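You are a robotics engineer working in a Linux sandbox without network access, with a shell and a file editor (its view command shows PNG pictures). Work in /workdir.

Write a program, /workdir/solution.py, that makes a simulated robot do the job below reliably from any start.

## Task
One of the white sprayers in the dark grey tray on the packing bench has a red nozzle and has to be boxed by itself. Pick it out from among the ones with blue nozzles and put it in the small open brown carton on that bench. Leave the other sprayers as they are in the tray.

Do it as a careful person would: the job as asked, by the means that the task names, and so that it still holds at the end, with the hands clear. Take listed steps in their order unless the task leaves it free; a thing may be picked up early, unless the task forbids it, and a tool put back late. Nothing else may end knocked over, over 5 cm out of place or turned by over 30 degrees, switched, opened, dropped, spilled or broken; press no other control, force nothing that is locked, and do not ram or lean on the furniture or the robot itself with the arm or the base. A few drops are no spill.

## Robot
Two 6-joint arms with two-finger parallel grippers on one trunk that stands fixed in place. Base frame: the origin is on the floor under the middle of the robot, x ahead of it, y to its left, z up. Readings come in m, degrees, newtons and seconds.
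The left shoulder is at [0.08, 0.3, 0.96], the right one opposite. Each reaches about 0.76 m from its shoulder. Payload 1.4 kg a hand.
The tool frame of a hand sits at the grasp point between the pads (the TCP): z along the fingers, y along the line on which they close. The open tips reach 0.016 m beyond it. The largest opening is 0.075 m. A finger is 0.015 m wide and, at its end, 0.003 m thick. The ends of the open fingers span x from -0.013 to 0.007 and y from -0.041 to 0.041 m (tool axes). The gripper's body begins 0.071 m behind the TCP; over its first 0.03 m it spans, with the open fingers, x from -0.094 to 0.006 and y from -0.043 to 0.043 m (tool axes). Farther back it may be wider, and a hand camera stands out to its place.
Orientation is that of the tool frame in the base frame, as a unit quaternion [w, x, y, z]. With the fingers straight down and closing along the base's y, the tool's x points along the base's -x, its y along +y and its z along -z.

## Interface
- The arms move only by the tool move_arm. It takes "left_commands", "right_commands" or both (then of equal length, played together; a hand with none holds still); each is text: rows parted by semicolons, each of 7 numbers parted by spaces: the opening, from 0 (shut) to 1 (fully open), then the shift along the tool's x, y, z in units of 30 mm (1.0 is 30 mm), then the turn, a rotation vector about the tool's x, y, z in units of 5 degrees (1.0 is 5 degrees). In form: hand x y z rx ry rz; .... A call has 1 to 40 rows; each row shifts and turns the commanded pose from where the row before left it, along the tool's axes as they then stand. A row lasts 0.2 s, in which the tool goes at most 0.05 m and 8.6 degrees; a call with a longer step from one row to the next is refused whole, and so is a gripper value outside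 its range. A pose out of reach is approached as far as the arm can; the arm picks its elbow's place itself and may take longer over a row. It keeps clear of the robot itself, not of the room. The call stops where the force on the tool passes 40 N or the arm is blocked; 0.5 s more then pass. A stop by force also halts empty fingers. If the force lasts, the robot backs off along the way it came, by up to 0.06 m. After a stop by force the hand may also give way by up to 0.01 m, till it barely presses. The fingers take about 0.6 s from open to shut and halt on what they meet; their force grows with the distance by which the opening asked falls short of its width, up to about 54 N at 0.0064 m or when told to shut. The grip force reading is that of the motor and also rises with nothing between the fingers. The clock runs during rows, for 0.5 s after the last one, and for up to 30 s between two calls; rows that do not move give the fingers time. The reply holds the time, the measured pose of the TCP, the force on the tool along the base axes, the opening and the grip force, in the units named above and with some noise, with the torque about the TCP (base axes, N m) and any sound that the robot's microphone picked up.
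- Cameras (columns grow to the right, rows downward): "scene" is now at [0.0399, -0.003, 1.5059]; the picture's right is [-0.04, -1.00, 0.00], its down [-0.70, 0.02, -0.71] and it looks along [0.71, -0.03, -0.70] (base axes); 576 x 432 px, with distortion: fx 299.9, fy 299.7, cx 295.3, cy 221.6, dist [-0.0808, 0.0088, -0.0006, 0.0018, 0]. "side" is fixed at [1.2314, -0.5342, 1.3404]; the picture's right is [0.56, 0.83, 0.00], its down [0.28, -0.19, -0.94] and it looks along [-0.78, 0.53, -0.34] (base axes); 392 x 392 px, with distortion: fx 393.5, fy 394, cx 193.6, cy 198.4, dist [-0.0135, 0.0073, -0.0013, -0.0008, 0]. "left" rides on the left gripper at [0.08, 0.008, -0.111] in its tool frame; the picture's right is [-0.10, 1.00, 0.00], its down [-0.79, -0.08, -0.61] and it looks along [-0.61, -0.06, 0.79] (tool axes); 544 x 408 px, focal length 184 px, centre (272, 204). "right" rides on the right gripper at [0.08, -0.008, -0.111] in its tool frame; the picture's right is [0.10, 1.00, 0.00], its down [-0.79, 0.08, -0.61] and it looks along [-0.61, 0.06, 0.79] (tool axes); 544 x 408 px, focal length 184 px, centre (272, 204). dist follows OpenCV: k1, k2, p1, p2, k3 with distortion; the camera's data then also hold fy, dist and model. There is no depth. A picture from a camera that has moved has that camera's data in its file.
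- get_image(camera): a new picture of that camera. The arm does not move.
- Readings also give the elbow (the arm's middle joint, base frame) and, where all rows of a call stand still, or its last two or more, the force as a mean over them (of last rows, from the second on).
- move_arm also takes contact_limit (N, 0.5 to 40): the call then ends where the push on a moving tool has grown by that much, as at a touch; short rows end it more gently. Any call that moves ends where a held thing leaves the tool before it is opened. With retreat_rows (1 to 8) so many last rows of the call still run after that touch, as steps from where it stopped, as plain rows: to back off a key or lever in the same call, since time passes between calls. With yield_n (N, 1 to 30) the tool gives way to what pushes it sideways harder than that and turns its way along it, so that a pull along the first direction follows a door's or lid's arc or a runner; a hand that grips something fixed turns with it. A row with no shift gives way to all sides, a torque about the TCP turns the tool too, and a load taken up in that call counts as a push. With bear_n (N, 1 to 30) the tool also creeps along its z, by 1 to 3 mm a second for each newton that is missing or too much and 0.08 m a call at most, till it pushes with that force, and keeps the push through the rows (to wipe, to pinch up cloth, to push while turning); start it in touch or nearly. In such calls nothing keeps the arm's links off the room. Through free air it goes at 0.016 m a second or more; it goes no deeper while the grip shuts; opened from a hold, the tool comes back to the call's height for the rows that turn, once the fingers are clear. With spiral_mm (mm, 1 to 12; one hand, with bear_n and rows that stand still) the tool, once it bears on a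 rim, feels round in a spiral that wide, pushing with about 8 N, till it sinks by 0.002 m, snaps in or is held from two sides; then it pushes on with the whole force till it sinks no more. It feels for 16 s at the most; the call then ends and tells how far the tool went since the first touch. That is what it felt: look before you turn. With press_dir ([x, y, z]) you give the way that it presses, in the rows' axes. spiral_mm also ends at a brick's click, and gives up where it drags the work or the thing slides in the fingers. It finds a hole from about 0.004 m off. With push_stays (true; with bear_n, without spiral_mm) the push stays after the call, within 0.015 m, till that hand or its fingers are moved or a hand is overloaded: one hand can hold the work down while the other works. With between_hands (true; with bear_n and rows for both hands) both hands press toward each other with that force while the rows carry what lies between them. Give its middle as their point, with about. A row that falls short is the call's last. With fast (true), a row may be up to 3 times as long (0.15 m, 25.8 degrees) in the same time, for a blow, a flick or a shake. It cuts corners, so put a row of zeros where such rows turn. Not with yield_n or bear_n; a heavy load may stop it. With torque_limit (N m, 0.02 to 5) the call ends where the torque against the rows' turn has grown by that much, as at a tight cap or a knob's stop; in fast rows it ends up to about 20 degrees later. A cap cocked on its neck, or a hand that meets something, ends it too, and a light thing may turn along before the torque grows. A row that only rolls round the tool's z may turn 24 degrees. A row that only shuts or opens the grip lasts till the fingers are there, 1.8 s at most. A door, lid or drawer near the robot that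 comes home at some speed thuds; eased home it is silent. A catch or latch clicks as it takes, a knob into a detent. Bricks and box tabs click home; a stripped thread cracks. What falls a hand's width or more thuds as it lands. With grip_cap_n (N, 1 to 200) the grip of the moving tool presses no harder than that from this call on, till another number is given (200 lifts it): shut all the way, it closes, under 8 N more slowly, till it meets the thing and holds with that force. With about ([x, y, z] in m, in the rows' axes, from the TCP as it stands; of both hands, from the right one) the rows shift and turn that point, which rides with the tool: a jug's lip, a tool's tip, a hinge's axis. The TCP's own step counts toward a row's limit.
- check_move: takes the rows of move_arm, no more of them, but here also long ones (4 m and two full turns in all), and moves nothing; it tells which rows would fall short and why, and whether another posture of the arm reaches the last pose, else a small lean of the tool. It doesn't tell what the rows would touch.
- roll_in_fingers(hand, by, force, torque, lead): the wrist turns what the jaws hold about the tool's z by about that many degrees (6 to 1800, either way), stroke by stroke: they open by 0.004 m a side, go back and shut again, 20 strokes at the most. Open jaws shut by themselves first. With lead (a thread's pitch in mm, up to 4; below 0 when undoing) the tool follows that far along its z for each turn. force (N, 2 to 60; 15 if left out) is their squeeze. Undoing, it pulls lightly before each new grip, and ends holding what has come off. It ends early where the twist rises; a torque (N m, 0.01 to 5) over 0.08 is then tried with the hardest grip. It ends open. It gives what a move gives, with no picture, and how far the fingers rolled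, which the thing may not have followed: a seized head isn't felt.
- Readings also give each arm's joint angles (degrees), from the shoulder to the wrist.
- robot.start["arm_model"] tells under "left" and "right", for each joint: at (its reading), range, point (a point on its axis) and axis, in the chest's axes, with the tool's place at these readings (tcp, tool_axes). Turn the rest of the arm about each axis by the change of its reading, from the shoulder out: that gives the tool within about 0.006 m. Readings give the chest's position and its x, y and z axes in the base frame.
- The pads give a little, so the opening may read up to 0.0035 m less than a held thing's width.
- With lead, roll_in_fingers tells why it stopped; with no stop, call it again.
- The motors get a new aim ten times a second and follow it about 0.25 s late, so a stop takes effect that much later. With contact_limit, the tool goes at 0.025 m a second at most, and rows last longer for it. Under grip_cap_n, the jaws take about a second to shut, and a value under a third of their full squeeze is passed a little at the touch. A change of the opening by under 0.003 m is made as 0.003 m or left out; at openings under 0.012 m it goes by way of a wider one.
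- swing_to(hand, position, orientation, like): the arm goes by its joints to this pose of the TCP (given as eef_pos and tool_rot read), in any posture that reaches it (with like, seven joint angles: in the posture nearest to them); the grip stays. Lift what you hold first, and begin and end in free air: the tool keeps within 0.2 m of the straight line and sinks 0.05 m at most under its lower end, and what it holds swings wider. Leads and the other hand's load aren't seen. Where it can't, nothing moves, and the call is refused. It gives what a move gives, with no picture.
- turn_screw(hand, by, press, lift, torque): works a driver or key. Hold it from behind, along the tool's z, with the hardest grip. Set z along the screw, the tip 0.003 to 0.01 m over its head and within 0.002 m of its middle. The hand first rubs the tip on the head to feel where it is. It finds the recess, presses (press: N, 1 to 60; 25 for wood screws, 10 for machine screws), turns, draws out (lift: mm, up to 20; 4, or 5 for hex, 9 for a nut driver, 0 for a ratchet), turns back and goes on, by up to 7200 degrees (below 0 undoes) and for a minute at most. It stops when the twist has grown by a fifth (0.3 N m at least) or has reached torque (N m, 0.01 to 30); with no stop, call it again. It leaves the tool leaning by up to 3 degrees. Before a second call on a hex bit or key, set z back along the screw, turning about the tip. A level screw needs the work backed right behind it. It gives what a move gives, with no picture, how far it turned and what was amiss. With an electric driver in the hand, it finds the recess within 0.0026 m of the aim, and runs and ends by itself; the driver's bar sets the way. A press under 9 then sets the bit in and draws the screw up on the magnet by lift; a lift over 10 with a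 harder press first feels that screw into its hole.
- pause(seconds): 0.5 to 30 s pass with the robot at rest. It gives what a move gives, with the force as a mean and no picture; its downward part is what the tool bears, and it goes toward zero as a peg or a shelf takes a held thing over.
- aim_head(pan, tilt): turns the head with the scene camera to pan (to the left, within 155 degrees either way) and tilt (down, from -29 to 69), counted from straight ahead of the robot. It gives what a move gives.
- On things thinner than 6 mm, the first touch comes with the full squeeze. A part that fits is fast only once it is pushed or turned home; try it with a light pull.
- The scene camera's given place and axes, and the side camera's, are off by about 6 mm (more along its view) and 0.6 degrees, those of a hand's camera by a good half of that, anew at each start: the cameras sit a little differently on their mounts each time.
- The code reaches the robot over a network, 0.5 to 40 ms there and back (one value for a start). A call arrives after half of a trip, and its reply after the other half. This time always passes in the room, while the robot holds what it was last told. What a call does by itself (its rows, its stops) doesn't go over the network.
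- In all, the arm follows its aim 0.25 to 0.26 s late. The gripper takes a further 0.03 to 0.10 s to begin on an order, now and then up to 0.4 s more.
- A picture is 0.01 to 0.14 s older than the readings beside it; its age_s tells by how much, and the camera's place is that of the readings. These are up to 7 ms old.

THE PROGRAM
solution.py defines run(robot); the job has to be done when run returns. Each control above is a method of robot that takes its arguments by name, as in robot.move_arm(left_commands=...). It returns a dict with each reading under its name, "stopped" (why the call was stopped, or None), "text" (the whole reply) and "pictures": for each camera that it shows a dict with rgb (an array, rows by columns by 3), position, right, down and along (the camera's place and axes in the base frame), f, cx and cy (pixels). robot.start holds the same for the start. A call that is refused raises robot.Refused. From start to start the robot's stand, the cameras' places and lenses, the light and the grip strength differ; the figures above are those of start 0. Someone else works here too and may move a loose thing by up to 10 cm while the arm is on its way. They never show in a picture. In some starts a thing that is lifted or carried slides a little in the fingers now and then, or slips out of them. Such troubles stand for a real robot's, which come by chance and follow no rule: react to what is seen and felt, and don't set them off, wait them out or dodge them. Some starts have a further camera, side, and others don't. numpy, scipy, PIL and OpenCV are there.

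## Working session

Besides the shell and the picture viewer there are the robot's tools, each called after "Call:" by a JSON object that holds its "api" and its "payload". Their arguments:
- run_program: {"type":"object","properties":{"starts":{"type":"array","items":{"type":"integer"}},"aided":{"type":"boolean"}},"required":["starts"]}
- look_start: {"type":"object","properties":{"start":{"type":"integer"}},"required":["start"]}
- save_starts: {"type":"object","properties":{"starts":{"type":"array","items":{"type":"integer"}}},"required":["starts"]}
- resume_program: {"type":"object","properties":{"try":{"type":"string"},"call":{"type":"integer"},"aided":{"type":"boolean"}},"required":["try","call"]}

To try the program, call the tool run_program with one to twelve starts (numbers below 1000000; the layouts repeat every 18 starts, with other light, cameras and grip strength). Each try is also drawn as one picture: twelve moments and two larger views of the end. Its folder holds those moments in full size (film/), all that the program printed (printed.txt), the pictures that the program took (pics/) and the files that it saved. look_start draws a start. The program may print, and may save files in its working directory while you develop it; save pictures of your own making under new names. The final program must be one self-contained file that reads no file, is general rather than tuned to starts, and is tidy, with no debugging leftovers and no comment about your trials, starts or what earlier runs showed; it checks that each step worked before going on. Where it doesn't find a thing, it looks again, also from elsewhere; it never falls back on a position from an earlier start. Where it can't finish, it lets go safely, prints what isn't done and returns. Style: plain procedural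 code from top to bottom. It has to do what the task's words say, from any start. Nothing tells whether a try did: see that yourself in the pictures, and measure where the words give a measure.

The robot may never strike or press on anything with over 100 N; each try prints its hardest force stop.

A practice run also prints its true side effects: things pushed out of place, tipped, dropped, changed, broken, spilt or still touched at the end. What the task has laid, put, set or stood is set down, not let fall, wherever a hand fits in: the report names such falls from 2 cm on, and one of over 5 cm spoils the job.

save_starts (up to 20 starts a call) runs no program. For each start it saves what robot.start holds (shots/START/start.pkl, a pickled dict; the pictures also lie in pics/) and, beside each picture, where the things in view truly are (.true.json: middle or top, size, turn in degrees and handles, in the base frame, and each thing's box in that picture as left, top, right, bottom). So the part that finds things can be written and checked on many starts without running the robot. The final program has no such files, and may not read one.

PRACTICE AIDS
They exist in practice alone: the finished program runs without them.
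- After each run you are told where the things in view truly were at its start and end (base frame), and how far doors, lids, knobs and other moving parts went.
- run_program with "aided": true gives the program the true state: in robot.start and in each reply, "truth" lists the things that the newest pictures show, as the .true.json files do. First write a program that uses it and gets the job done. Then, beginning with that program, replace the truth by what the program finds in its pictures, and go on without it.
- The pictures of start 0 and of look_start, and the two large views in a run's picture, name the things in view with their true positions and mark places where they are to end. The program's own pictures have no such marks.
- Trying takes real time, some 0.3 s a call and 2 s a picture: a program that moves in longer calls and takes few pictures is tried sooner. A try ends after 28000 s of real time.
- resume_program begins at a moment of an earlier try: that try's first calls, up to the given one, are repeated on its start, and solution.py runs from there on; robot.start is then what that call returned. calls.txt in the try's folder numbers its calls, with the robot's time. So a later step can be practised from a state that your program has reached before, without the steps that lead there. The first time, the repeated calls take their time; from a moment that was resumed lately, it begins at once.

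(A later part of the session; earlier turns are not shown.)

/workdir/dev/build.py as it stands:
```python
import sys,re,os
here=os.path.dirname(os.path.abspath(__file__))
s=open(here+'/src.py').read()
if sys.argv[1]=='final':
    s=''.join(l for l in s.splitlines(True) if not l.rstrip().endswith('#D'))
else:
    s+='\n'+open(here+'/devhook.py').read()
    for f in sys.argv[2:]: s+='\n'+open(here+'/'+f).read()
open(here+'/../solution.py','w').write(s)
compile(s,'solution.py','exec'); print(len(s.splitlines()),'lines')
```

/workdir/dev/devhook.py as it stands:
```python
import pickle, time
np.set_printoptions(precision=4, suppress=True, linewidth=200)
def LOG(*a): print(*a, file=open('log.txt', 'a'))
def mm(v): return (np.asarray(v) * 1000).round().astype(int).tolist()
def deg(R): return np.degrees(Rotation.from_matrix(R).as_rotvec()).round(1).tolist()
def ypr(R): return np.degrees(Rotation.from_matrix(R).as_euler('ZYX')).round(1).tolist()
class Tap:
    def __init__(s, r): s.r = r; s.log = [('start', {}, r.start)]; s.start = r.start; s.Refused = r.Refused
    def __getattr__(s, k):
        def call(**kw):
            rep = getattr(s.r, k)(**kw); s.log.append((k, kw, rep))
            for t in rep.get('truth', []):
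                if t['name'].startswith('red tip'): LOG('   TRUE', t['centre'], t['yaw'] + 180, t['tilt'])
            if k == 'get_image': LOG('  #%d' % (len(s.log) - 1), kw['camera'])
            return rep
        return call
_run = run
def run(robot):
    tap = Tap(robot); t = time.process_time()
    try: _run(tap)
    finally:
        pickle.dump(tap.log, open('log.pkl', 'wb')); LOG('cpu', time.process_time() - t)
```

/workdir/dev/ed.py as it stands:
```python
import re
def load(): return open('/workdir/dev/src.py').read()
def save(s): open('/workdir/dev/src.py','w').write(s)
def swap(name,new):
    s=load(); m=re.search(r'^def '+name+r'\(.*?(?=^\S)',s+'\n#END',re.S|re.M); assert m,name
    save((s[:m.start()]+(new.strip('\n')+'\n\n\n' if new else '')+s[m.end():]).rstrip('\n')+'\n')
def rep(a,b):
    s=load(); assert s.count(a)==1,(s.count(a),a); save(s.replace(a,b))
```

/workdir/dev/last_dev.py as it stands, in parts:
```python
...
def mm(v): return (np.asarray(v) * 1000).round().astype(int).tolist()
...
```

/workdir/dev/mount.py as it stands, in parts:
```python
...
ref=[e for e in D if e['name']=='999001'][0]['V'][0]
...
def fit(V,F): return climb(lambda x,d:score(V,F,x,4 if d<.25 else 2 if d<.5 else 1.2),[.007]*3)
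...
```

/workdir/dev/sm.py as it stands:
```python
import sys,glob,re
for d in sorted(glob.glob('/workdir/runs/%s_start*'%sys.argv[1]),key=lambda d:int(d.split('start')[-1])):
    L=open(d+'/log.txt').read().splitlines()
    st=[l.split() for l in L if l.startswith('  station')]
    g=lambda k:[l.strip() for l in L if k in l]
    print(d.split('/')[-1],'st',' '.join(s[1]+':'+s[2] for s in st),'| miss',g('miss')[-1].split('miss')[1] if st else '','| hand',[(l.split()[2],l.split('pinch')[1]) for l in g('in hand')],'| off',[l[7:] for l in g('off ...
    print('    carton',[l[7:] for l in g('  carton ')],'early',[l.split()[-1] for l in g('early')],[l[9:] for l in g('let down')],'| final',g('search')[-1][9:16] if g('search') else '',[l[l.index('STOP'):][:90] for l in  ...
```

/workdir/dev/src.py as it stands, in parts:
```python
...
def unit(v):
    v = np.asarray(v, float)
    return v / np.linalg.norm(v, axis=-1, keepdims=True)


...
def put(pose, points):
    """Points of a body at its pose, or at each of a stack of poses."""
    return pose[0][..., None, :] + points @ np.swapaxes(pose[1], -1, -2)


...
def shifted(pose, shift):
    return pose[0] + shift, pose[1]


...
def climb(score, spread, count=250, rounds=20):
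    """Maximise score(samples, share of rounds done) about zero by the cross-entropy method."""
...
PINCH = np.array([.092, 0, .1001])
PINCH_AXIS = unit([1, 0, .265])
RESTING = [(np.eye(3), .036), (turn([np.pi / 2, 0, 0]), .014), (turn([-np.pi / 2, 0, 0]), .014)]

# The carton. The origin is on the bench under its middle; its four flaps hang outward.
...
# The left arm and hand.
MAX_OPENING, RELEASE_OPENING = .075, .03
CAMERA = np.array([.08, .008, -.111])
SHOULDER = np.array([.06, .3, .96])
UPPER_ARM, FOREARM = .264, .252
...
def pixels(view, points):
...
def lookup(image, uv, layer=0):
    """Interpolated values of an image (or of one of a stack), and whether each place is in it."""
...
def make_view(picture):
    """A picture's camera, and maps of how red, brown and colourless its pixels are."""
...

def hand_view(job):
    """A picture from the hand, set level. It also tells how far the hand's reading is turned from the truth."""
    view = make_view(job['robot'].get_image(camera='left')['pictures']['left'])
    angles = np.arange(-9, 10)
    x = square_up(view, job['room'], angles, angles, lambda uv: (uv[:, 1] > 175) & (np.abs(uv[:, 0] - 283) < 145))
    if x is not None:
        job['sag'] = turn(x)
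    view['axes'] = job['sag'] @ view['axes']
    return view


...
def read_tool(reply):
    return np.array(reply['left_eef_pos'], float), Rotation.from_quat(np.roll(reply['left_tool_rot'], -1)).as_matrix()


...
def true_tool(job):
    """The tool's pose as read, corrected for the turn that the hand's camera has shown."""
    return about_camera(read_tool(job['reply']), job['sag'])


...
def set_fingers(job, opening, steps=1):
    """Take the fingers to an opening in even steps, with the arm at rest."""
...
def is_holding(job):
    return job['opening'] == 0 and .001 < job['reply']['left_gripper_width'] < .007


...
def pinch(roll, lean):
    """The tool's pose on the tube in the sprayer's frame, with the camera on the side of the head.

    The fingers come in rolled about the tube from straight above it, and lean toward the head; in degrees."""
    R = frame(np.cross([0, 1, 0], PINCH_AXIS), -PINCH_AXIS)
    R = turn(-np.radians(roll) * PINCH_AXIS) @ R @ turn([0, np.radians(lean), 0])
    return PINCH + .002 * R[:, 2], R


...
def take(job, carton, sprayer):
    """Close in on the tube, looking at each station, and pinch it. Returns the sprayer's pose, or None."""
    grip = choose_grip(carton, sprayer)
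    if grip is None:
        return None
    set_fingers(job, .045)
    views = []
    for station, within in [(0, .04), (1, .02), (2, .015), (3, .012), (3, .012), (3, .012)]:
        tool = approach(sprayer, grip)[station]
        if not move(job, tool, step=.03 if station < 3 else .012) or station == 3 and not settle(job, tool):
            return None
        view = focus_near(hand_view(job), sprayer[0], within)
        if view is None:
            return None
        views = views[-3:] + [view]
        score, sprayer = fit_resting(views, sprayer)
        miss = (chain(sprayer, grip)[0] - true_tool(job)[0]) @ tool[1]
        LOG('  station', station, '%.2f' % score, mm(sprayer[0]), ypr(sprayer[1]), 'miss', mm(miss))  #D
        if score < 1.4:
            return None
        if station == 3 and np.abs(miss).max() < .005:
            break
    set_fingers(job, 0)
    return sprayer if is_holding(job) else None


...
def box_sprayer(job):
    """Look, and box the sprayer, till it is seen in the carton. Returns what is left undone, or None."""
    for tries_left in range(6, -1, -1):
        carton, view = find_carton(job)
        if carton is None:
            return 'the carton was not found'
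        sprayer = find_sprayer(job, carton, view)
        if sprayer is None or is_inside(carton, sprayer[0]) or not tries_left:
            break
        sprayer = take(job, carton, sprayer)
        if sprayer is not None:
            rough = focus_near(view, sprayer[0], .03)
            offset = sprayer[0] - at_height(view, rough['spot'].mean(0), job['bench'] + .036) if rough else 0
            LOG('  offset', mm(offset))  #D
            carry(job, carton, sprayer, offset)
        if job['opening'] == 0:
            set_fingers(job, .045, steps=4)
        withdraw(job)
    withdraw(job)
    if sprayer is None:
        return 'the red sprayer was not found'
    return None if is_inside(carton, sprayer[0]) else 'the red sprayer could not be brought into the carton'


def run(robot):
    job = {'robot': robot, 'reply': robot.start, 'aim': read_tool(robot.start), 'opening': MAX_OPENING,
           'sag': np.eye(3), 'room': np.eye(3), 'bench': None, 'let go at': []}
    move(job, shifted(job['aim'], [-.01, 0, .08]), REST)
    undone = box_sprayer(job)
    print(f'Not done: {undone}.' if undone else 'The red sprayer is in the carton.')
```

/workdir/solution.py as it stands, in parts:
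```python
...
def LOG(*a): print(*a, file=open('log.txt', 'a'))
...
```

```bash
cd /workdir; sed -n 322,480p dev/src.py; ls runs | tail -30; cat runs/013_start999001/log.txt | head -60
```

```text
    return view['K'][0, 0] / np.linalg.norm(offset) / max(unit(offset) @ view['axes'][:, 2], .1) ** .5


def could_be_nozzle(view, spot, point):
    return 1.5e-4 < len(spot) / pixels_per_metre(view, point) ** 2 < 25e-4


def focus(view, spot, point):
    """The view with what a fit needs about one red spot: maps of white, and of thin white lines by direction."""
    scale = pixels_per_metre(view, point) / 1000
    column, row = spot.mean(0).astype(int)
    span = int(60 * scale) + 1
    full_white = np.percentile(view['grey'][max(row - span, 0):row + span, max(column - span, 0):column + span], 90)
    white = np.clip((view['grey'] / max(full_white, 1) - .35) / .25, 0, 1) * view['plain']
    light = cv2.GaussianBlur(np.log(view['grey'] + 20), (0, 0), .6)

    def beside(angle, gap):
        moves = [np.float32([[1, 0, s * np.cos(angle) - gap * np.sin(angle)], [0, 1, s * np.sin(angle) + gap * np.cos(angle)]])
                 for s in (-2, 0, 2)]
        return sum(cv2.warpAffine(light, m, light.shape[::-1], borderMode=cv2.BORDER_REPLICATE) for m in moves) / 3

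    lines = []
    for angle in np.arange(8) * np.pi / 8:
        middle, contrast = beside(angle, 0), 0
        for gap in (max(2, 3 * scale), max(2.5, 6 * scale)):
            a, b = middle - beside(angle, -gap), middle - beside(angle, gap)
            contrast = np.maximum(contrast, np.maximum(np.minimum(a, b), -.4 * np.maximum(a, b)))
        lines.append(np.tanh(contrast / .12) * white)
    blurred = [gain * np.array([cv2.GaussianBlur(m, (0, 0), blur) for m in lines])
               for blur, gain in ((max(1.5, 4 * scale), 2), (max(.7, 1.2 * scale), 1.2))]
    return dict(view, scale=scale, white=white, lines=blurred, spot=spot[np.linspace(0, len(spot) - 1, 30).astype(int)])


def focus_near(view, point, within):
    """The view focused on the red spot that lies within a distance of the line of sight to a point, or None."""
    offset = point - view['eye']
    spots = [spot for spot in red_spots(view) if could_be_nozzle(view, spot, point)]
    gaps = [np.linalg.norm(rays(view, spot.mean(0))[0] * np.linalg.norm(offset) - offset) for spot in spots]
    LOG('  gaps', mm(sorted(gaps)[:2]))  #D
    return focus(view, spots[np.argmin(gaps)], point) if spots and min(gaps) < within else None


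def sprayer_likeness(view, poses, fine):
    """How well the sprayer at each of the poses explains the tube, the red and the white in a focused view."""
    tube = pixels(view, put(poses, np.vstack([TUBE, TUBE[-1] + np.arange(1, 5)[:, None] * .004 * PINCH_AXIS])))
    slope = np.gradient(tube, axis=1)
    layer = np.round(np.arctan2(slope[..., 1], slope[..., 0]) * 8 / np.pi).astype(int) % 8
    line, seen = lookup(view['lines'][fine], tube, layer)
    line = np.where(seen, line, .25)
    red = pixels(view, put(poses, RED))
    redness, red_seen = lookup(view['red'], red)
    gaps = np.sqrt(((red[:, :, None] - view['spot']) ** 2).sum(3).min(1))
    whiteness, white_seen = lookup(view['white'], pixels(view, put(poses, WHITE)))
    return ((line[:, :-4].sum(1) - line[:, -4:].sum(1)) / len(TUBE)
            + .5 * np.where(red_seen, redness, .6).mean(1)
            + .7 * np.exp(-(gaps / (1 + view['scale'] * (4 if fine else 7))) ** 2).mean(1)
            + .3 * np.where(white_seen, whiteness, .7).mean(1))


def fit_sprayer(views, guess, spread, penalty, **effort):
    """The score and the pose of the best fit near a guess."""
    def near(x):
        return guess[0] + x[..., :3], turn(x[..., 3:]) @ guess[1]

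    def score(x, done):
        return np.mean([sprayer_likeness(view, near(x), int(done > .3)) for view in views], 0) - penalty(x)

    best, step = climb(score, spread, **effort)
    return best, near(step)


def fit_resting(views, guess, **effort):
    """Fit a sprayer that rests on something level: it is free to shift and to yaw, and hardly to tilt."""
    return fit_sprayer(views, guess, [.006, .006, .006, .02, .02, .06],
                       lambda x: ((x / [.1, .1, .05, .2, .2, 3]) ** 2).sum(1), **effort)


def search_resting(view, bench):
    """The score and pose of the best fit to a focused view, over all yaws and all ways to rest on the bench."""
    yaws = turn(np.radians(np.arange(0, 360, 4))[:, None] * UP)
    fits = []
    for lie, height in RESTING:
        point = at_height(view, view['spot'].mean(0), bench + height)
        scores = sprayer_likeness(view, (np.tile(point, (len(yaws), 1)), yaws @ lie), 0)
        peaks = [k for k in np.argsort(-scores) if scores[k] >= max(scores[k - 1], scores[(k + 1) % len(yaws)])]
        fits += [fit_resting([view], (point, yaws[k] @ lie), count=150, rounds=14) for k in peaks[:3]]
    LOG('  search', [('%.2f' % s, mm(p[0]), ypr(p[1])) for s, p in sorted(fits, key=lambda fit: -fit[0])[:3]])  #D
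    return max(fits, key=lambda fit: fit[0])


def spot_sprayer(view, bench):
    """The score and pose of the red spot within reach that looks most like the sprayer; a score of 0 if none."""
    fits = [(0, None)]
    for spot in red_spots(view):
        point = at_height(view, spot.mean(0), bench + .03)
        if point[0] > .25 and np.linalg.norm(point - SHOULDER) < .9 and could_be_nozzle(view, spot, point):
            fits.append(search_resting(focus(view, spot, point), bench))
    return max(fits, key=lambda fit: fit[0])


# ---------------------------------------------------------------- moving

def read_tool(reply):
    return np.array(reply['left_eef_pos'], float), Rotation.from_quat(np.roll(reply['left_tool_rot'], -1)).as_matrix()


def about_camera(tool, R):
    return tool[0] + (tool[1] - R @ tool[1]) @ CAMERA, R @ tool[1]


def true_tool(job):
    """The tool's pose as read, corrected for the turn that the hand's camera has shown."""
    return about_camera(read_tool(job['reply']), job['sag'])


def anchor(job):
    """Make the pose at which the arm stands its commanded pose, which also eases any push."""
    reply, job['aim'] = job['reply'], read_tool(job['reply'])
    LOG('anchor')  #D
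    with suppress(job['robot'].Refused):
        job['reply'] = job['robot'].swing_to(hand='left', position=reply['left_eef_pos'],
                                             orientation=reply['left_tool_rot'], like=reply['left_joint angles'])


def send(job, rows, **limits):
    """Play rows on the left arm. False if they were refused, were stopped or fell short."""
    for i in range(0, len(rows), 40):
        text = '; '.join(' '.join(f'{value:.4f}' for value in row) for row in rows[i:i + 40])
        try:
            job['reply'] = job['robot'].move_arm(left_commands=text, **limits)
            LOG('move t', job['reply']['time_s'], mm(job['aim'][0]), 'off', mm(read_tool(job['reply'])[0] - job['aim'][0]), deg(read_tool(job['reply'])[1] @ job['aim'][1].T), 'F', job['reply']['left_wrist_force'], 'w', job['reply']['left_gripper_width'], job['reply']['left_finger_force'], 'STOP %s %s' % (job['reply']['stopped'], [l for l in job['reply']['text'].splitlines() if 'out of reach' in l]) if job['reply']['stopped'] or 'out of reach' in job['reply']['text'] else '', 'reach', mm(reach_margin(job['aim'])))  #D
            done = not job['reply']['stopped'] and 'out of reach' not in job['reply']['text']
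        except job['robot'].Refused:
            LOG('REFUSED')  #D
            done = False
        if not done:
            anchor(job)
            return False
    return True


def play(job, aims, step):
    """Move in straight lines through commanded poses. False if the arm was stopped or has not got there."""
    rows = []
    for aim in aims:
        position, R = job['aim']
        spin = rotvec(R.T @ aim[1])
        count = int(max(np.linalg.norm(aim[0] - position) / step, np.degrees(np.linalg.norm(spin)) / 200 / step)) + 1
        for i in range(count):
            shift = (aim[0] - position) @ R @ turn(spin * i / count) / count
            rows.append([job['opening'] / MAX_OPENING, *shift / .03, *np.degrees(spin) / count / 5])
        job['aim'] = aim
    if not send(job, rows):
        return False
    arrived = np.linalg.norm(read_tool(job['reply'])[0] - job['aim'][0]) < .028
    if not arrived:
        anchor(job)
    return arrived

008_start18
008_start19
008_start20
008_start21
008_start22
008_start23
008_start24
008_start25
009_start20
010_start20
011_start20
012_start26
012_start27
012_start28
012_start29
012_start30
012_start31
012_start32
012_start33
012_start34
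013_start101
013_start123457
013_start20264
013_start31337
013_start4242
013_start500003
013_start765432
013_start777
013_start90210
013_start999001
move t 3.0 [300, 400, 1140] off [0, -1, -5] [-0.1, 0.7, 0.1] F [0.7, -0.9, 1.0] w 0.0751 0.0  reach 109
  #3 scene
  square [0.4 0.3 0.4] 0.55 588
  carton 0.60 [614, -118, 883] -1.5
  search [('1.96', [523, 228, 917], [90.4, -0.2, -0.1]), ('1.96', [523, 228, 916], [90.4, -0.2, -0.0]), ('1.67', [525, 231, 918], [-135.7, -0.3, 1.1])]
move t 7.5 [425, 235, 1130] off [-1, 1, 1] [0.1, -0.5, 0.0] F [-4.0, 1.6, -6.4] w 0.0751 0.1  reach 70
  #5 left
  square [ 0.2  1.2 -2. ] 0.55 413
  search [('2.16', [531, 224, 913], [90.0, -0.0, -0.5]), ('1.76', [550, 218, 897], [66.7, 1.8, 89.4]), ('1.74', [546, 220, 901], [69.1, 1.7, 87.9])]
  plan [-16, -63] [84.  7.] [-25, 24] [ 3. -7. -9.] 30 [27, 24, 26]
  grip 70 30
move t 11.8 [425, 235, 1130] off [-2, 1, 1] [0.2, -0.3, -0.1] F [-1.5, -0.1, -1.3] w 0.0439 0.0  reach 70
move t 15.2 [458, 277, 1161] off [1, -1, -2] [0.5, 0.3, -0.2] F [3.5, 1.9, 4.7] w 0.0439 0.0  reach 149
  #8 left
  square [ 0.2  0.4 -1.5] 0.52 169
  gaps [9, 320]
  station 0 2.22 [533, 231, 913] [90.6, -0.6, -0.8] miss [-69, 121, 99]
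move t 16.9 [483, 319, 1078] off [-1, -3, 6] [0.0, -0.2, 0.2] F [-0.7, -0.2, 2.2] w 0.0439 0.0  reach 182
  #10 left
  square [-0.1  0.3 -1.4] 0.51 171
  gaps [2, 264]
  station 1 2.18 [535, 231, 910] [90.2, -0.7, -0.8] miss [-27, 51, 69]
move t 18.4 [501, 341, 1028] off [0, -3, 5] [0.4, -0.4, 0.1] F [0.7, -0.4, 2.8] w 0.0439 0.1  reach 175
  #12 left
  square [-0.3  0.3 -1.4] 0.46 181
  gaps [4]
  station 2 2.13 [534, 231, 911] [90.1, -0.7, -0.5] miss [-2, 5, 40]
move t 20.4 [534, 325, 1012] off [-4, -2, 1] [-0.1, -0.0, -0.4] F [-3.8, -1.5, -0.7] w 0.0439 0.1  reach 180
move t 21.1 [537, 326, 1011] off [-3, -1, 2] [-0.1, -0.1, -0.4] F [-3.8, -1.3, -0.5] w 0.0439 0.0  reach 177
  #15 left
  square [ 0.   0.7 -1.1] 0.47 193
  gaps [4]
  station 3 2.08 [533, 232, 911] [90.8, -0.7, -0.3] miss [1, 0, -1]
move t 25.0 [537, 326, 1011] off [-2, -1, 1] [-0.1, -0.2, -0.3] F [-3.6, -1.3, 0.2] w 0.0007 57.9  reach 177
move t 26.9 [537, 326, 1011] off [-2, -1, 1] [-0.1, -0.2, -0.3] F [-2.1, -0.4, 0.3] w 0.0445 0.0  reach 177
move t 30.8 [300, 403, 1142] off [1, 1, 3] [-0.0, -0.6, -0.1] F [0.9, 0.8, 2.0] w 0.0445 0.1  reach 111
  #20 scene
  square [0.4 0.3 0.4] 0.56 572
  carton 0.60 [614, -118, 883] -1.6
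  search [('1.94', [527, 226, 915], [89.7, 0.0, -0.7]), ('1.66', [529, 230, 917], [-135.8, -0.0, 1.5]), ('1.59', [544, 233, 895], [114.8, -0.6, 89.8])]
move t 35.2 [430, 236, 1130] off [-1, 1, -1] [0.1, -0.4, 0.0] F [-4.8, 1.9, -7.0] w 0.0445 0.1  reach 70
  #22 left
  square [ 0.2  1.1 -2. ] 0.56 414
  search [('2.18', [533, 223, 914], [89.8, 0.1, -0.5]), ('1.74', [551, 218, 901], [68.1, 1.8, 89.2]), ('1.73', [532, 223, 914], [113.5, 0.3, 0.1])]
  plan [-42, -63] [73.  7.] [-30, 25] [ 6. -6. -8.] 30 [28, 24, 25]
  grip 70 30
move t 37.6 [430, 236, 1130] off [-1, 1, -1] [0.1, -0.3, -0.1] F [-2.8, 1.1, -3.8] w 0.0445 0.0  reach 70
move t 41.0 [460, 276, 1163] off [2, -1, -2] [0.4, 0.4, -0.3] F [3.9, 0.1, 2.4] w 0.0445 0.0  reach 148
  #25 left
  square [ 0.2  0.5 -1.6] 0.56 169
  gaps [9, 320]
  station 0 2.23 [536, 230, 911] [90.6, -0.2, -0.2] miss [-70, 123, 102]
move t 42.7 [487, 318, 1076] off [-1, -4, 4] [0.5, -0.6, 0.2] F [0.8, -0.5, 1.0] w 0.0445 0.1  reach 181
  #27 left
  square [-0.1  0.6 -1.4] 0.51 174
  gaps [3, 263]
  station 1 2.16 [538, 230, 907] [90.9, -0.7, 0.2] miss [-27, 49, 69]
move t 44.1 [506, 339, 1026] off [-1, -2, 5] [0.2, -0.4, 0.0] F [-0.2, 0.2, 3.3] w 0.0445 0.1  reach 177
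  #29 left
  square [-0.2  0.6 -1.4] 0.46 184
```

View /workdir/start0/pics/000_scene.png

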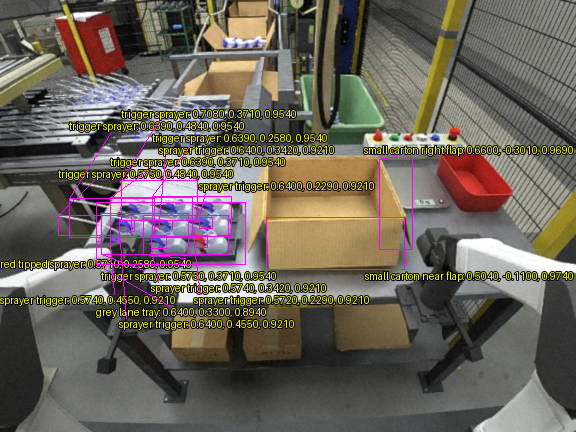

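```bash
cd /workdir; ls runs/013_start999001 runs/013_start999001/pics runs/013_start999001/film; cat runs/013_start999001/printed.txt; ls shots | head -50
```

```text
runs/013_start999001:
calls.txt
film
film.png
log.pkl
log.txt
pics
printed.txt
solution.py

runs/013_start999001/film:
00_0s.png
01_17s.png
02_31s.png
03_43s.png
04_58s.png
05_69s.png
06_84s.png
07_95s.png
08_111s.png
09_136s.png
10_145s.png
11_168s.png

runs/013_start999001/pics:
000_left.json
000_left.png
000_right.json
000_right.png
000_scene.json
000_scene.png
000_side.json
000_side.png
003_scene.json
003_scene.png
005_left.json
005_left.png
009_left.json
009_left.png
012_left.json
012_left.png
014_left.json
014_left.png
017_left.json
017_left.png
024_scene.json
024_scene.png
026_left.json
026_left.png
030_left.json
030_left.png
033_left.json
033_left.png
035_left.json
035_left.png
038_left.json
038_left.png
045_scene.json
045_scene.png
047_left.json
047_left.png
051_left.json
051_left.png
054_left.json
054_left.png
056_left.json
056_left.png
059_left.json
059_left.png
066_scene.json
066_scene.png
068_left.json
068_left.png
072_left.json
072_left.png
075_left.json
075_left.png
077_left.json
077_left.png
080_left.json
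080_left.png
087_scene.json
087_scene.png
089_left.json
089_left.png
093_left.json
093_left.png
095_left.json
095_left.png
097_left.json
097_left.png
100_left.json
100_left.png
107_scene.json
107_scene.png
109_left.json
109_left.png
113_left.json
113_left.png
115_left.json
115_left.png
117_left.json
117_left.png
120_left.json
120_left.png
126_scene.json
126_scene.png
128_left.json
128_left.png
Not done: the red sprayer could not be brought into the carton.
0
1
10
11
12
13
14
15
16
17
2
3
4
5
6
7
8
9
```

```bash
cd /workdir; cat > dev/m2.py <<'E'
import sys; sys.path.insert(0,'/workdir/dev')
from mount import *
F=np.load('/workdir/dev/F.npy'); A=ref['axes']
for e in sorted(D,key=lambda e:e['w']):
    f=[fit(V,F) for V in (e['V'],e['V'][:1],e['V'][1:])]
    print(e['name'].rjust(7),e['w'],mm(e['V'][0]['eye']-CAMERA),*['%.2f %s'%(s,(x@A*1000).round(1)) for s,x in f])
E
time python3 dev/m2.py
```

```text
 999001 0.0007 [0, 0, 2] 0.77 [-1.7 -0.2 -9.9] 0.70 [ -1.4   0.4 -11.3] 0.86 [-2.  -0.2 -9.6]
   4242 0.0014 [0, -1, 1] 0.73 [-3.1  2.  -8.1] 0.70 [-2.9  1.9 -8. ] 0.76 [-3.3  2.1 -8.1]
     20 0.0018 [0, 1, 1] 0.81 [ 0.3  3.4 -5.9] 0.71 [ 0.3  2.8 -5. ] 0.92 [ 0.2  2.8 -3.8]
 123457 0.0019 [2, 1, 2] 0.80 [-3.1  6.6 -2.6] 0.75 [-3.1  7.  -3.8] 0.86 [-3.   5.9 -1.5]
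     27 0.002 [2, 0, 1] 0.77 [-4.3  0.6 -0. ] 0.73 [-4.5  0.5  0. ] 0.83 [-4.1  0.6 -0.6]
     30 0.0021 [1, -1, 1] 0.80 [ 0.2  3.8 -4.3] 0.73 [-0.1  3.2 -2.9] 0.90 [ 0.4  3.7 -4.3]
  31337 0.0021 [0, -1, 1] 0.79 [ 0.4 -1.  -5. ] 0.67 [ 0.2 -1.2 -5.2] 0.93 [ 0.4 -0.7 -4.5]
     22 0.0022 [0, 1, 1] 0.74 [-0.4 -1.1 -3.3] 0.67 [-0.4 -1.3 -3. ] 0.81 [-0.6 -0.9 -3.8]
     28 0.0022 [1, -1, 1] 0.68 [ 1.   2.9 -2.3] 0.68 [ 1.   3.8 -4.1] 0.67 [ 0.5  4.2 -7.5]
     25 0.0023 [1, 1, 1] 0.77 [-4.1  0.9  1.1] 0.69 [-4.1  1.   0.6] 0.86 [-4.1  0.9  1.3]
  20264 0.0023 [-1, 0, 1] 0.75 [ 3.  -0.3 -4.7] 0.70 [ 2.9 -1.  -4. ] 0.86 [ 2.8  0.4 -4. ]
     33 0.0024 [1, 1, 1] 0.79 [-2.8  2.7  0.4] 0.65 [-2.9  2.9 -0.1] 0.94 [-2.7  2.1  1.4]
    101 0.0024 [-1, -1, 1] 0.81 [-2.2 -1.8 -0.7] 0.73 [-2.2 -2.2 -0.5] 0.90 [-2.1 -1.7 -0.5]
    777 0.0024 [1, 0, 0] 0.80 [ 2.8  1.4 -1.7] 0.80 [ 2.4  2.  -3.7] 0.86 [ 3.1  1.3 -1.5]
     18 0.0025 [0, -1, 1] 0.76 [-0.1  1.1  0.9] 0.73 [-0.1  1.   1. ] 0.79 [-0.2  1.3  0.3]
     21 0.0026 [0, -1, 0] 0.73 [-2.4 -0.7 -2.9] 0.74 [-2.4 -1.5 -0.8] 0.75 [-2.5 -0.6 -3.4]
 765432 0.0027 [1, -1, 1] 0.78 [-0.2 -2.6 -1.5] 0.79 [-0.3 -2.4 -2.3] 0.78 [-0.1 -2.9 -1. ]
     31 0.003 [0, -1, 1] 0.80 [ 0.6 -2.2  2.5] 0.73 [ 0.8 -2.2  2.3] 0.87 [ 0.3 -2.3  2.9]
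     32 0.003 [1, 1, 1] 0.75 [-1.2 -1.5  0.2] 0.65 [-1.2 -1.6  0.2] 0.85 [-1.2 -1.1 -0.2]
     34 0.003 [0, -1, 1] 0.72 [ 1.3 -3.2 -0.3] 0.62 [ 1.4 -3.  -0.8] 0.84 [ 1.  -3.5  1.4]
  90210 0.003 [0, -1, 1] 0.72 [-3.   0.6  4.7] 0.68 [-2.9  0.5  4.8] 0.77 [-3.3  0.8  5. ]
     19 0.0031 [0, 1, 1] 0.80 [-2.9 -1.2  0.3] 0.71 [-3.  -1.3 -0. ] 0.91 [-2.8 -0.8  0.9]
 500003 0.0031 [0, -1, 1] 0.76 [-2.9 -0.7  1.9] 0.61 [-2.9 -0.7  2. ] 0.91 [-2.9 -0.1  0.3]
     23 0.0032 [0, 1, 1] 0.72 [-1.9  1.3  0.5] 0.58 [-2.   1.8 -1. ] 0.88 [-2.1  1.2  1. ]
     24 0.0032 [0, -1, 1] 0.76 [ 1.3 -3.9  6.7] 0.76 [ 1.4 -3.4  5.2] 0.76 [ 0.8 -3.1  3.9]
     26 0.0032 [0, -1, 1] 0.75 [1.9 1.4 4.8] 0.72 [2.  1.5 4.4] 0.78 [1.9 1.5 4.8]
     29 0.0032 [0, -1, 1] 0.76 [ 0.6 -1.2  2. ] 0.71 [ 1.  -1.4  1.3] 0.90 [ 0.2 -1.1  2.3]
real	0m10.466s
user	0m10.377s
sys	0m0.281s
```

```bash
cd /workdir/dev; cp src.py src_v013.py; cat > p1.py <<'E'
from ed import *
rep('''MAX_OPENING, RELEASE_OPENING = .075, .03
CAMERA = np.array([.08, .008, -.111])
''','''MAX_OPENING, PINCH_OPENING, RELEASE_OPENING = .075, .036, .03
CAMERA = np.array([.08, .008, -.111])
FINGER = np.array([(6, 19.4, -39.7), (6, 10.9, -20.8), (6, 5.5, -2.6), (6, 2.5, 15), (5, 0, 15),
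                   (-18.2, 0, 1.8), (-33.6, 0, -28.1)]) / 1000
''')
rep('''def hand_view(job):''','''def find_mount(reply):
    """How far the hand's camera sits from its given place, in the tool frame; the outline of the fingers tells."""
    view, tool = make_view(reply['pictures']['left']), read_tool(reply)
    light = np.log(view['rgb'].max(2).astype(np.float32) + 20)
    points = np.linspace(FINGER[:-1], FINGER[1:], 8, endpoint=False) + [0, reply['left_gripper_width'] / 2, 0]
    ways = np.broadcast_to(unit(np.diff(FINGER, axis=0)), points.shape)
    points = put(tool, np.reshape([points, points * [1, -1, 1]], (-1, 3)))
    ways = np.reshape([ways, ways * [-1, 1, -1]], (-1, 3)) @ tool[1].T

    def contrast(shifts, done):
        blur = 4 if done < .25 else 2 if done < .5 else 1.2
        seen, image = points - shifts[:, None], cv2.GaussianBlur(light, (0, 0), blur / 2)
        edge = pixels(view, seen)
        across = blur * unit((pixels(view, seen + .001 * ways) - edge)[..., ::-1] * [-1, 1])
        return np.tanh((lookup(image, edge + across)[0] - lookup(image, edge - across)[0]) / .4).mean(1)

    score, shift = climb(contrast, [.007] * 3)
    LOG('  mount %.2f' % score, (shift @ view['axes'] * 1000).round(1))  #D
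    return shift @ tool[1] if score > .4 else np.zeros(3)


def hand_view(job):''')
rep('''    view['axes'] = job['sag'] @ view['axes']
''','''    view['axes'] = job['sag'] @ view['axes']
    view['eye'] += true_tool(job)[1] @ job['mount']
''')
rep("return PINCH + .002 * R[:, 2], R","return PINCH - .003 * R[:, 2], R")
rep('''    set_fingers(job, .045)
    views''','''    grip = shifted(grip, PINCH_DEPTHS[job['misses'] % len(PINCH_DEPTHS)] * grip[1][:, 2])
    set_fingers(job, PINCH_OPENING)
    views''')
rep('''    set_fingers(job, 0)
    return''','''    set_fingers(job, 0)
    job['misses'] += not is_holding(job)
    return''')
rep("set_fingers(job, .045, steps=4)","set_fingers(job, PINCH_OPENING, steps=4)")
rep("PINCH_AXIS = unit([1, 0, .265])\n","PINCH_AXIS = unit([1, 0, .265])\nPINCH_DEPTHS = [0, -.007, .007]\n")
rep("""'sag': np.eye(3), 'room': np.eye(3), 'bench': None, 'let go at': []}""","""'mount': find_mount(robot.start), 'sag': np.eye(3), 'room': np.eye(3), 'bench': None, 'misses': 0, 'let go at': []}""")
E
python3 p1.py; cd ..; python3 dev/build.py dev; cat > dev/m3.py <<'E'
import sys,pickle,glob
sys.path.insert(0,'/workdir')
import solution as S, numpy as np
S.LOG=lambda *a: print(*a,end=' ')
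for d in sorted(glob.glob('/workdir/runs/013*'))+sorted(glob.glob('/workdir/shots/*')):
    st=pickle.load(open(d+'/log.pkl','rb'))[0][2] if 'runs' in d else pickle.load(open(d+'/start.pkl','rb'))
    print(d.split('/')[-1],S.mm(S.find_mount(st)))
E
time python3 dev/m3.py
```

```text
853 lines
  mount 0.73 [-2.2 -2.2 -0.5] 013_start101 [2, -2, 1]
  mount 0.75 [-3.1  7.  -3.9] 013_start123457 [-3, -3, -7]
  mount 0.70 [ 2.9 -1.  -4.1] 013_start20264 [3, 3, -3]
  mount 0.67 [ 0.2 -1.2 -5.1] 013_start31337 [4, 1, -3]
  mount 0.71 [-2.9  1.9 -8. ] 013_start4242 [4, -3, -8]
  mount 0.61 [-2.9 -0.7  2. ] 013_start500003 [0, -3, 2]
  mount 0.79 [-0.3 -2.3 -2.4] 013_start765432 [3, 0, 0]
  mount 0.80 [ 2.5  2.1 -3.8] 013_start777 [0, 3, -4]
  mount 0.68 [-2.9  0.5  4.9] 013_start90210 [-3, -3, 4]
  mount 0.70 [ -1.4   0.4 -11.3] 013_start999001 [7, -1, -9]
  mount 0.76 [-1.4  0.7 -2.6] 0 [1, -1, -3]
  mount 0.73 [-1.7  1.5 -1.9] 1 [0, -2, -2]
  mount 0.66 [ 2.6  0.  -1.9] 10 [1, 3, -2]
  mount 0.70 [ 1.7  1.5 -0.3] 11 [-1, 2, -1]
  mount 0.66 [-2.6 -1.8  1.6] 12 [1, -3, 2]
  mount 0.80 [ 2.3  2.1 -5. ] 13 [1, 2, -5]
  mount 0.67 [ 0.1 -0.5 -1.8] 14 [1, 0, -1]
  mount 0.68 [ 0.1 -1.6 -5. ] 15 [4, 1, -3]
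  mount 0.59 [-1.5  2.1  3.7] 16 [-4, -2, 2]
  mount 0.60 [-0.5 -1.   4.3] 17 [-2, -1, 4]
  mount 0.73 [-3.8 -1.  -6.5] 2 [5, -3, -4]
  mount 0.79 [ 0.3 -2.1 -5.9] 3 [5, 1, -3]
  mount 0.67 [1.6 3.2 3.1] 4 [-5, 1, 1]
  mount 0.63 [-0.5  0.7 -2.7] 5 [1, 0, -3]
  mount 0.75 [ 1.3  3.6 -1.3] 6 [-2, 1, -3]
  mount 0.72 [-3.2 -0.6 -1.2] 7 [2, -3, -1]
  mount 0.76 [-1.3  2.1 -7.2] 8 [3, -1, -7]
  mount 0.68 [0.3 3.3 0.7] 9 [-3, 0, -1]
real	0m4.291s
user	0m3.947s
sys	0m0.230s
```

```bash
cd /workdir; sed -i 's/return PINCH - .003 \* R\[:, 2\], R/return PINCH - .002 * R[:, 2], R/' dev/src.py; python3 dev/build.py dev
cat >> dev/sm.py <<'E'
    print('    ',g('mount'),'w',re.findall(r' w (0\.00\d*) ',open(d+'/log.txt').read())[:12])
E
```

```text
853 lines
```

Call:
{"api": "run_program", "payload": {"starts": [999001,4242,24,90210]}}

```text
start 999001: the program ran to its end; ended at 64 s after 35 calls; force stops 0; side effects: none; picture: runs/014_start999001/film.png
truly, at the start (base frame, m): red tipped sprayer middle [0.521, 0.258, 0.954], turned -88.0 degrees; trigger sprayer middle [0.525, 0.371, 0.954], turned -92.0 degrees; sprayer trigger middle [0.524, 0.342, 0.921], turned to -0.0 degrees (shut 0.0, open 20.0); sprayer trigger middle [0.522, 0.229, 0.921], turned to -0.0 degrees (shut 0.0, open 20.0); trigger sprayer middle [0.525, 0.484, 0.954], turned -92.0 degrees; small carton near flap middle [0.454, -0.11, 0.974], turned to 158.0 degrees (shut -90.0, open 158.0); sprayer trigger middle [0.524, 0.455, 0.921], turned to -0.0 degrees (shut 0.0, open 20.0); trigger sprayer middle [0.589, 0.371, 0.954], turned -89.0 degrees; grey lane tray middle [0.59, 0.33, 0.894], turned -90.0 degrees; sprayer trigger middle [0.59, 0.342, 0.921], turned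 to -0.0 degrees (shut 0.0, open 20.0); sprayer trigger middle [0.59, 0.229, 0.921], turned to -0.0 degrees (shut 0.0, open 20.0); trigger sprayer middle [0.589, 0.258, 0.954], turned -89.0 degrees; trigger sprayer middle [0.589, 0.484, 0.954], turned -89.0 degrees; small carton right flap middle [0.61, -0.301, 0.969], turned to 158.0 degrees (shut -90.0, open 158.0); sprayer trigger middle [0.59, 0.455, 0.921], turned to -0.0 degrees (shut 0.0, open 20.0); trigger sprayer middle [0.658, 0.371, 0.954], turned -91.0 degrees
truly, at the end (base frame, m): red tipped sprayer middle [0.579, -0.142, 0.956], turned -109.0 degrees; small open carton top [0.61, -0.11, 0.886], turned -90.0 degrees; small carton near flap middle [0.454, -0.11, 0.974], turned to 158.0 degrees (shut -90.0, open 158.0); sprayer trigger middle [0.57, -0.169, 0.923], turned to -0.0 degrees (shut 0.0, open 20.0); sprayer trigger middle [0.524, 0.455, 0.921], turned to -0.0 degrees (shut 0.0, open 20.0); sprayer trigger middle [0.524, 0.342, 0.921], turned to -0.0 degrees (shut 0.0, open 20.0); small carton right flap middle [0.61, -0.301, 0.969], turned to 158.0 degrees (shut -90.0, open 158.0); trigger sprayer middle [0.525, 0.484, 0.954], turned -92.0 degrees; trigger sprayer middle [0.525, 0.371, 0.954], turned -92.0 degrees; small open carton middle [0.61, -0.11, 0.955], turned -90.0 degrees; sprayer trigger middle [0.59, 0.455, 0.921], turned to -0.0 degrees (shut 0.0, open 20.0); sprayer trigger middle [0.59, 0.342, 0.921], turned to -0.0 degrees (shut 0.0, open 20.0); trigger sprayer middle [0.589, 0.484, 0.954], turned -89.0 degrees; trigger sprayer middle [0.589, 0.371, 0.954], turned -89.0 degrees; grey lane tray middle [0.59, 0.33, 0.894], turned -90.0 degrees; sprayer trigger middle [0.59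, 0.229, 0.921], turned to -0.0 degrees (shut 0.0, open 20.0)
truly, parts that move: sprayer trigger turns from 0 (shut) to 20 (open) degrees: -0 at the start, -0 to -0 on the way, -0 at the end; sprayer trigger turns from 0 (shut) to 20 (open) degrees: -0 at the start, -0 to -0 on the way, -0 at the end; small carton near flap turns from -90 (shut) to 158 (open) degrees: 158 at the start, 158 to 158 on the way, 158 at the end; sprayer trigger turns from 0 (shut) to 20 (open) degrees: -0 at the start, -0 to -0 on the way, -0 at the end; sprayer trigger turns from 0 (shut) to 20 (open) degrees: -0 at the start, -0 to -0 on the way, -0 at the end; sprayer trigger turns from 0 (shut) to 20 (open) degrees: -0 at the start, -0 to -0 on the way, -0 at the end; small carton right flap turns from -90 (shut) to 158 (open) degrees: 158 at the start, 158 to 158 on the way, 158 at the end; sprayer trigger turns from 0 (shut) to 20 (open) degrees: -0 at the start, -0 to -0 on the way, -0 at the end
The red sprayer is in the carton.

start 4242: the program ran to its end; ended at 68 s after 38 calls; force stops 0; side effects: none; picture: runs/014_start4242/film.png
truly, at the start (base frame, m): red tipped sprayer middle [0.521, 0.258, 0.954], turned -88.0 degrees; trigger sprayer middle [0.525, 0.371, 0.954], turned -92.0 degrees; sprayer trigger middle [0.524, 0.342, 0.921], turned to -0.0 degrees (shut 0.0, open 20.0); sprayer trigger middle [0.522, 0.229, 0.921], turned to -0.0 degrees (shut 0.0, open 20.0); trigger sprayer middle [0.525, 0.484, 0.954], turned -92.0 degrees; small carton near flap middle [0.454, -0.11, 0.974], turned to 158.0 degrees (shut -90.0, open 158.0); sprayer trigger middle [0.524, 0.455, 0.921], turned to -0.0 degrees (shut 0.0, open 20.0);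 grey lane tray middle [0.59, 0.33, 0.894], turned -90.0 degrees; trigger sprayer middle [0.589, 0.371, 0.954], turned -89.0 degrees; sprayer trigger middle [0.59, 0.342, 0.921], turned to -0.0 degrees (shut 0.0, open 20.0); sprayer trigger middle [0.59, 0.229, 0.921], turned to -0.0 degrees (shut 0.0, open 20.0); trigger sprayer middle [0.589, 0.258, 0.954], turned -89.0 degrees; trigger sprayer middle [0.589, 0.484, 0.954], turned -89.0 degrees; small carton right flap middle [0.61, -0.301, 0.969], turned to 158.0 degrees (shut -90.0, open 158.0); sprayer trigger middle [0.59, 0.455, 0.921], turned to -0.0 degrees (shut 0.0, open 20.0); trigger sprayer middle [0.658, 0.371, 0.954], turned -91.0 degrees
truly, at the end (base frame, m): red tipped sprayer middle [0.622, -0.152, 0.956], turned -86.0 degrees; small carton near flap middle [0.454, -0.11, 0.974], turned to 158.0 degrees (shut -90.0, open 158.0); small carton right flap middle [0.61, -0.301, 0.969], turned to 158.0 degrees (shut -90.0, open 158.0); sprayer trigger middle [0.524, 0.455, 0.921], turned to -0.0 degrees (shut 0.0, open 20.0); sprayer trigger middle [0.524, 0.342, 0.921], turned to -0.0 degrees (shut 0.0, open 20.0); trigger sprayer middle [0.525, 0.484, 0.954], turned -92.0 degrees; trigger sprayer middle [0.525, 0.371, 0.954], turned -92.0 degrees; sprayer trigger middle [0.623, -0.18, 0.923], turned to -0.0 degrees (shut 0.0, open 20.0); small open carton middle [0.61, -0.11, 0.955], turned -90.0 degrees; sprayer trigger middle [0.59, 0.455, 0.921], turned to -0.0 degrees (shut 0.0, open 20.0); sprayer trigger middle [0.59, 0.342, 0.921], turned to -0.0 degrees (shut 0.0, open 20.0); trigger sprayer middle [0.589, 0.484, 0.954], turned -89.0 degrees; trigger sprayer middle [0.589, 0.371, 0.954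], turned -89.0 degrees; grey lane tray middle [0.59, 0.33, 0.894], turned -90.0 degrees; sprayer trigger middle [0.59, 0.229, 0.921], turned to -0.0 degrees (shut 0.0, open 20.0); bench scale tare button middle [0.684, -0.49, 0.899], slid to -0.0 (shut 0.0, open 0.002)
truly, parts that move: sprayer trigger turns from 0 (shut) to 20 (open) degrees: -0 at the start, -0 to -0 on the way, -0 at the end; sprayer trigger turns from 0 (shut) to 20 (open) degrees: -0 at the start, -0 to -0 on the way, -0 at the end; small carton near flap turns from -90 (shut) to 158 (open) degrees: 158 at the start, 158 to 158 on the way, 158 at the end; sprayer trigger turns from 0 (shut) to 20 (open) degrees: -0 at the start, -0 to -0 on the way, -0 at the end; sprayer trigger turns from 0 (shut) to 20 (open) degrees: -0 at the start, -0 to -0 on the way, -0 at the end; sprayer trigger turns from 0 (shut) to 20 (open) degrees: -0 at the start, -0 to -0 on the way, -0 at the end; small carton right flap turns from -90 (shut) to 158 (open) degrees: 158 at the start, 158 to 158 on the way, 158 at the end; sprayer trigger turns from 0 (shut) to 20 (open) degrees: -0 at the start, -0 to -0 on the way, -0 at the end
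The red sprayer is in the carton.

start 24: the program ran to its end; ended at 63 s after 36 calls; force stops 0; side effects: none; picture: runs/014_start24/film.png
truly, at the start (base frame, m): red tipped sprayer middle [0.571, 0.258, 0.954], turned -88.0 degrees; trigger sprayer middle [0.575, 0.371, 0.954], turned -92.0 degrees; sprayer trigger middle [0.574, 0.342, 0.921], turned to -0.0 degrees (shut 0.0, open 20.0); sprayer trigger middle [0.572, 0.229, 0.921], turned to -0.0 degrees (shut 0.0, open 20.0); small carton near flap middle [0.504, -0.11, 0.974], turned to 158.0 degrees (shut -90.0, open 158.0); trigger sprayer middle [0.575, 0.484, 0.954], turned -92.0 degrees; sprayer trigger middle [0.574, 0.455, 0.921], turned to -0.0 degrees (shut 0.0, open 20.0); trigger sprayer middle [0.639, 0.371, 0.954], turned -89.0 degrees; grey lane tray middle [0.64, 0.33, 0.894], turned -90.0 degrees; sprayer trigger middle [0.64, 0.342, 0.921], turned to -0.0 degrees (shut 0.0, open 20.0); sprayer trigger middle [0.64, 0.229, 0.921], turned to -0.0 degrees (shut 0.0, open 20.0); trigger sprayer middle [0.639, 0.258, 0.954], turned -89.0 degrees; trigger sprayer middle [0.639, 0.484, 0.954], turned -89.0 degrees; small carton right flap middle [0.66, -0.301, 0.969], turned to 158.0 degrees (shut -90.0, open 158.0); sprayer trigger middle [0.64, 0.455, 0.921], turned to -0.0 degrees (shut 0.0, open 20.0); trigger sprayer middle [0.708, 0.371, 0.954], turned -91.0 degrees
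truly, at the end (base frame, m): red tipped sprayer middle [0.618, -0.084, 0.956], turned -98.0 degrees; small open carton top [0.66, -0.11, 0.886], turned -90.0 degrees; small carton near flap middle [0.504, -0.11, 0.974], turned to 158.0 degrees (shut -90.0, open 158.0); sprayer trigger middle [0.574, 0.455, 0.921], turned to -0.0 degrees (shut 0.0, open 20.0); sprayer trigger middle [0.574, 0.342, 0.921], turned to -0.0 degrees (shut 0.0, open 20.0); trigger sprayer middle [0.575, 0.484, 0.954], turned -92.0 degrees; sprayer trigger middle [0.614, -0.112, 0.923], turned to -0.0 degrees (shut 0.0, open 20.0); small carton right flap middle [0.66, -0.301, 0.969], turned to 158.0 degrees (shut -90.0, open 158.0); trigger sprayer middle [0.575, 0.371, 0.954], turned -92.0 degrees; small open carton middle [0.66, -0.11, 0.955], turned -90.0 degrees; sprayer trigger middle [0.64, 0.455, 0.921], turned to -0.0 degrees (shut 0.0, open 20.0); sprayer trigger middle [0.64, 0.342, 0.921], turned to -0.0 degrees (shut 0.0, open 20.0); trigger sprayer middle [0.639, 0.484, 0.954], turned -89.0 degrees; trigger sprayer middle [0.639, 0.371, 0.954], turned -89.0 degrees; grey lane tray middle [0.64, 0.33, 0.894], turned -90.0 degrees; sprayer trigger middle [0.64, 0.229, 0.921], turned to -0.0 degrees (shut 0.0, open 20.0)
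truly, parts that move: sprayer trigger turns from 0 (shut) to 20 (open) degrees: -0 at the start, -0 to -0 on the way, -0 at the end; sprayer trigger turns from 0 (shut) to 20 (open) degrees: -0 at the start, -0 to -0 on the way, -0 at the end; small carton near flap turns from -90 (shut) to 158 (open) degrees: 158 at the start, 158 to 158 on the way, 158 at the end; sprayer trigger turns from 0 (shut) to 20 (open) degrees: -0 at the start, -0 to -0 on the way, -0 at the end; sprayer trigger turns from 0 (shut) to 20 (open) degrees: -0 at the start, -0 to -0 on the way, -0 at the end; sprayer trigger turns from 0 (shut) to 20 (open) degrees: -0 at the start, -0 to -0 on the way, -0 at the end; small carton right flap turns from -90 (shut) to 158 (open) degrees: 158 at the start, 158 to 158 on the way, 158 at the end; sprayer trigger turns from 0 (shut) to 20 (open) degrees: -0 at the start, -0 to -0 on the way, -0 at the end
The red sprayer is in the carton.

start 90210: the program ran to its end; ended at 64 s after 37 calls; force stops 0; side effects: none; picture: runs/014_start90210/film.png
truly, at the start (base frame, m): red tipped sprayer middle [0.521, 0.258, 0.954], turned -88.0 degrees; trigger sprayer middle [0.525, 0.371, 0.954], turned -92.0 degrees; sprayer trigger middle [0.524, 0.342, 0.921], turned to -0.0 degrees (shut 0.0, open 20.0); sprayer trigger middle [0.522, 0.229, 0.921], turned to -0.0 degrees (shut 0.0, open 20.0); trigger sprayer middle [0.525, 0.484, 0.954], turned -92.0 degrees; small carton near flap middle [0.454, -0.11, 0.974], turned to 158.0 degrees (shut -90.0, open 158.0); sprayer trigger middle [0.524, 0.455, 0.921], turned to -0.0 degrees (shut 0.0, open 20.0); trigger sprayer middle [0.589, 0.371, 0.954], turned -89.0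 degrees; grey lane tray middle [0.59, 0.33, 0.894], turned -90.0 degrees; sprayer trigger middle [0.59, 0.342, 0.921], turned to -0.0 degrees (shut 0.0, open 20.0); sprayer trigger middle [0.59, 0.229, 0.921], turned to -0.0 degrees (shut 0.0, open 20.0); trigger sprayer middle [0.589, 0.258, 0.954], turned -89.0 degrees; trigger sprayer middle [0.589, 0.484, 0.954], turned -89.0 degrees; small carton right flap middle [0.61, -0.301, 0.969], turned to 158.0 degrees (shut -90.0, open 158.0); sprayer trigger middle [0.59, 0.455, 0.921], turned to -0.0 degrees (shut 0.0, open 20.0); trigger sprayer middle [0.658, 0.371, 0.954], turned -91.0 degrees
truly, at the end (base frame, m): red tipped sprayer middle [0.578, -0.148, 0.956], turned -113.0 degrees; small carton near flap middle [0.454, -0.11, 0.974], turned to 158.0 degrees (shut -90.0, open 158.0); sprayer trigger middle [0.567, -0.174, 0.923], turned to -0.0 degrees (shut 0.0, open 20.0); small carton right flap middle [0.61, -0.301, 0.969], turned to 158.0 degrees (shut -90.0, open 158.0); sprayer trigger middle [0.524, 0.455, 0.921], turned to -0.0 degrees (shut 0.0, open 20.0); sprayer trigger middle [0.524, 0.342, 0.921], turned to -0.0 degrees (shut 0.0, open 20.0); trigger sprayer middle [0.525, 0.484, 0.954], turned -92.0 degrees; trigger sprayer middle [0.525, 0.371, 0.954], turned -92.0 degrees; small open carton middle [0.61, -0.11, 0.955], turned -90.0 degrees; sprayer trigger middle [0.59, 0.455, 0.921], turned to -0.0 degrees (shut 0.0, open 20.0); sprayer trigger middle [0.59, 0.342, 0.921], turned to -0.0 degrees (shut 0.0, open 20.0); trigger sprayer middle [0.589, 0.484, 0.954], turned -89.0 degrees; trigger sprayer middle [0.589, 0.371, 0.954], turned -89.0 degrees; grey lane tray middle [0.59, 0.33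, 0.894], turned -90.0 degrees; sprayer trigger middle [0.59, 0.229, 0.921], turned to -0.0 degrees (shut 0.0, open 20.0); trigger sprayer middle [0.589, 0.258, 0.954], turned -89.0 degrees
truly, parts that move: sprayer trigger turns from 0 (shut) to 20 (open) degrees: -0 at the start, -0 to -0 on the way, -0 at the end; sprayer trigger turns from 0 (shut) to 20 (open) degrees: -0 at the start, -0 to -0 on the way, -0 at the end; small carton near flap turns from -90 (shut) to 158 (open) degrees: 158 at the start, 158 to 158 on the way, 158 at the end; sprayer trigger turns from 0 (shut) to 20 (open) degrees: -0 at the start, -0 to -0 on the way, -0 at the end; sprayer trigger turns from 0 (shut) to 20 (open) degrees: -0 at the start, -0 to -0 on the way, -0 at the end; sprayer trigger turns from 0 (shut) to 20 (open) degrees: -0 at the start, -0 to -0 on the way, -0 at the end; small carton right flap turns from -90 (shut) to 158 (open) degrees: 158 at the start, 158 to 158 on the way, 158 at the end; sprayer trigger turns from 0 (shut) to 20 (open) degrees: -0 at the start, -0 to -0 on the way, -0 at the end
The red sprayer is in the carton.
```

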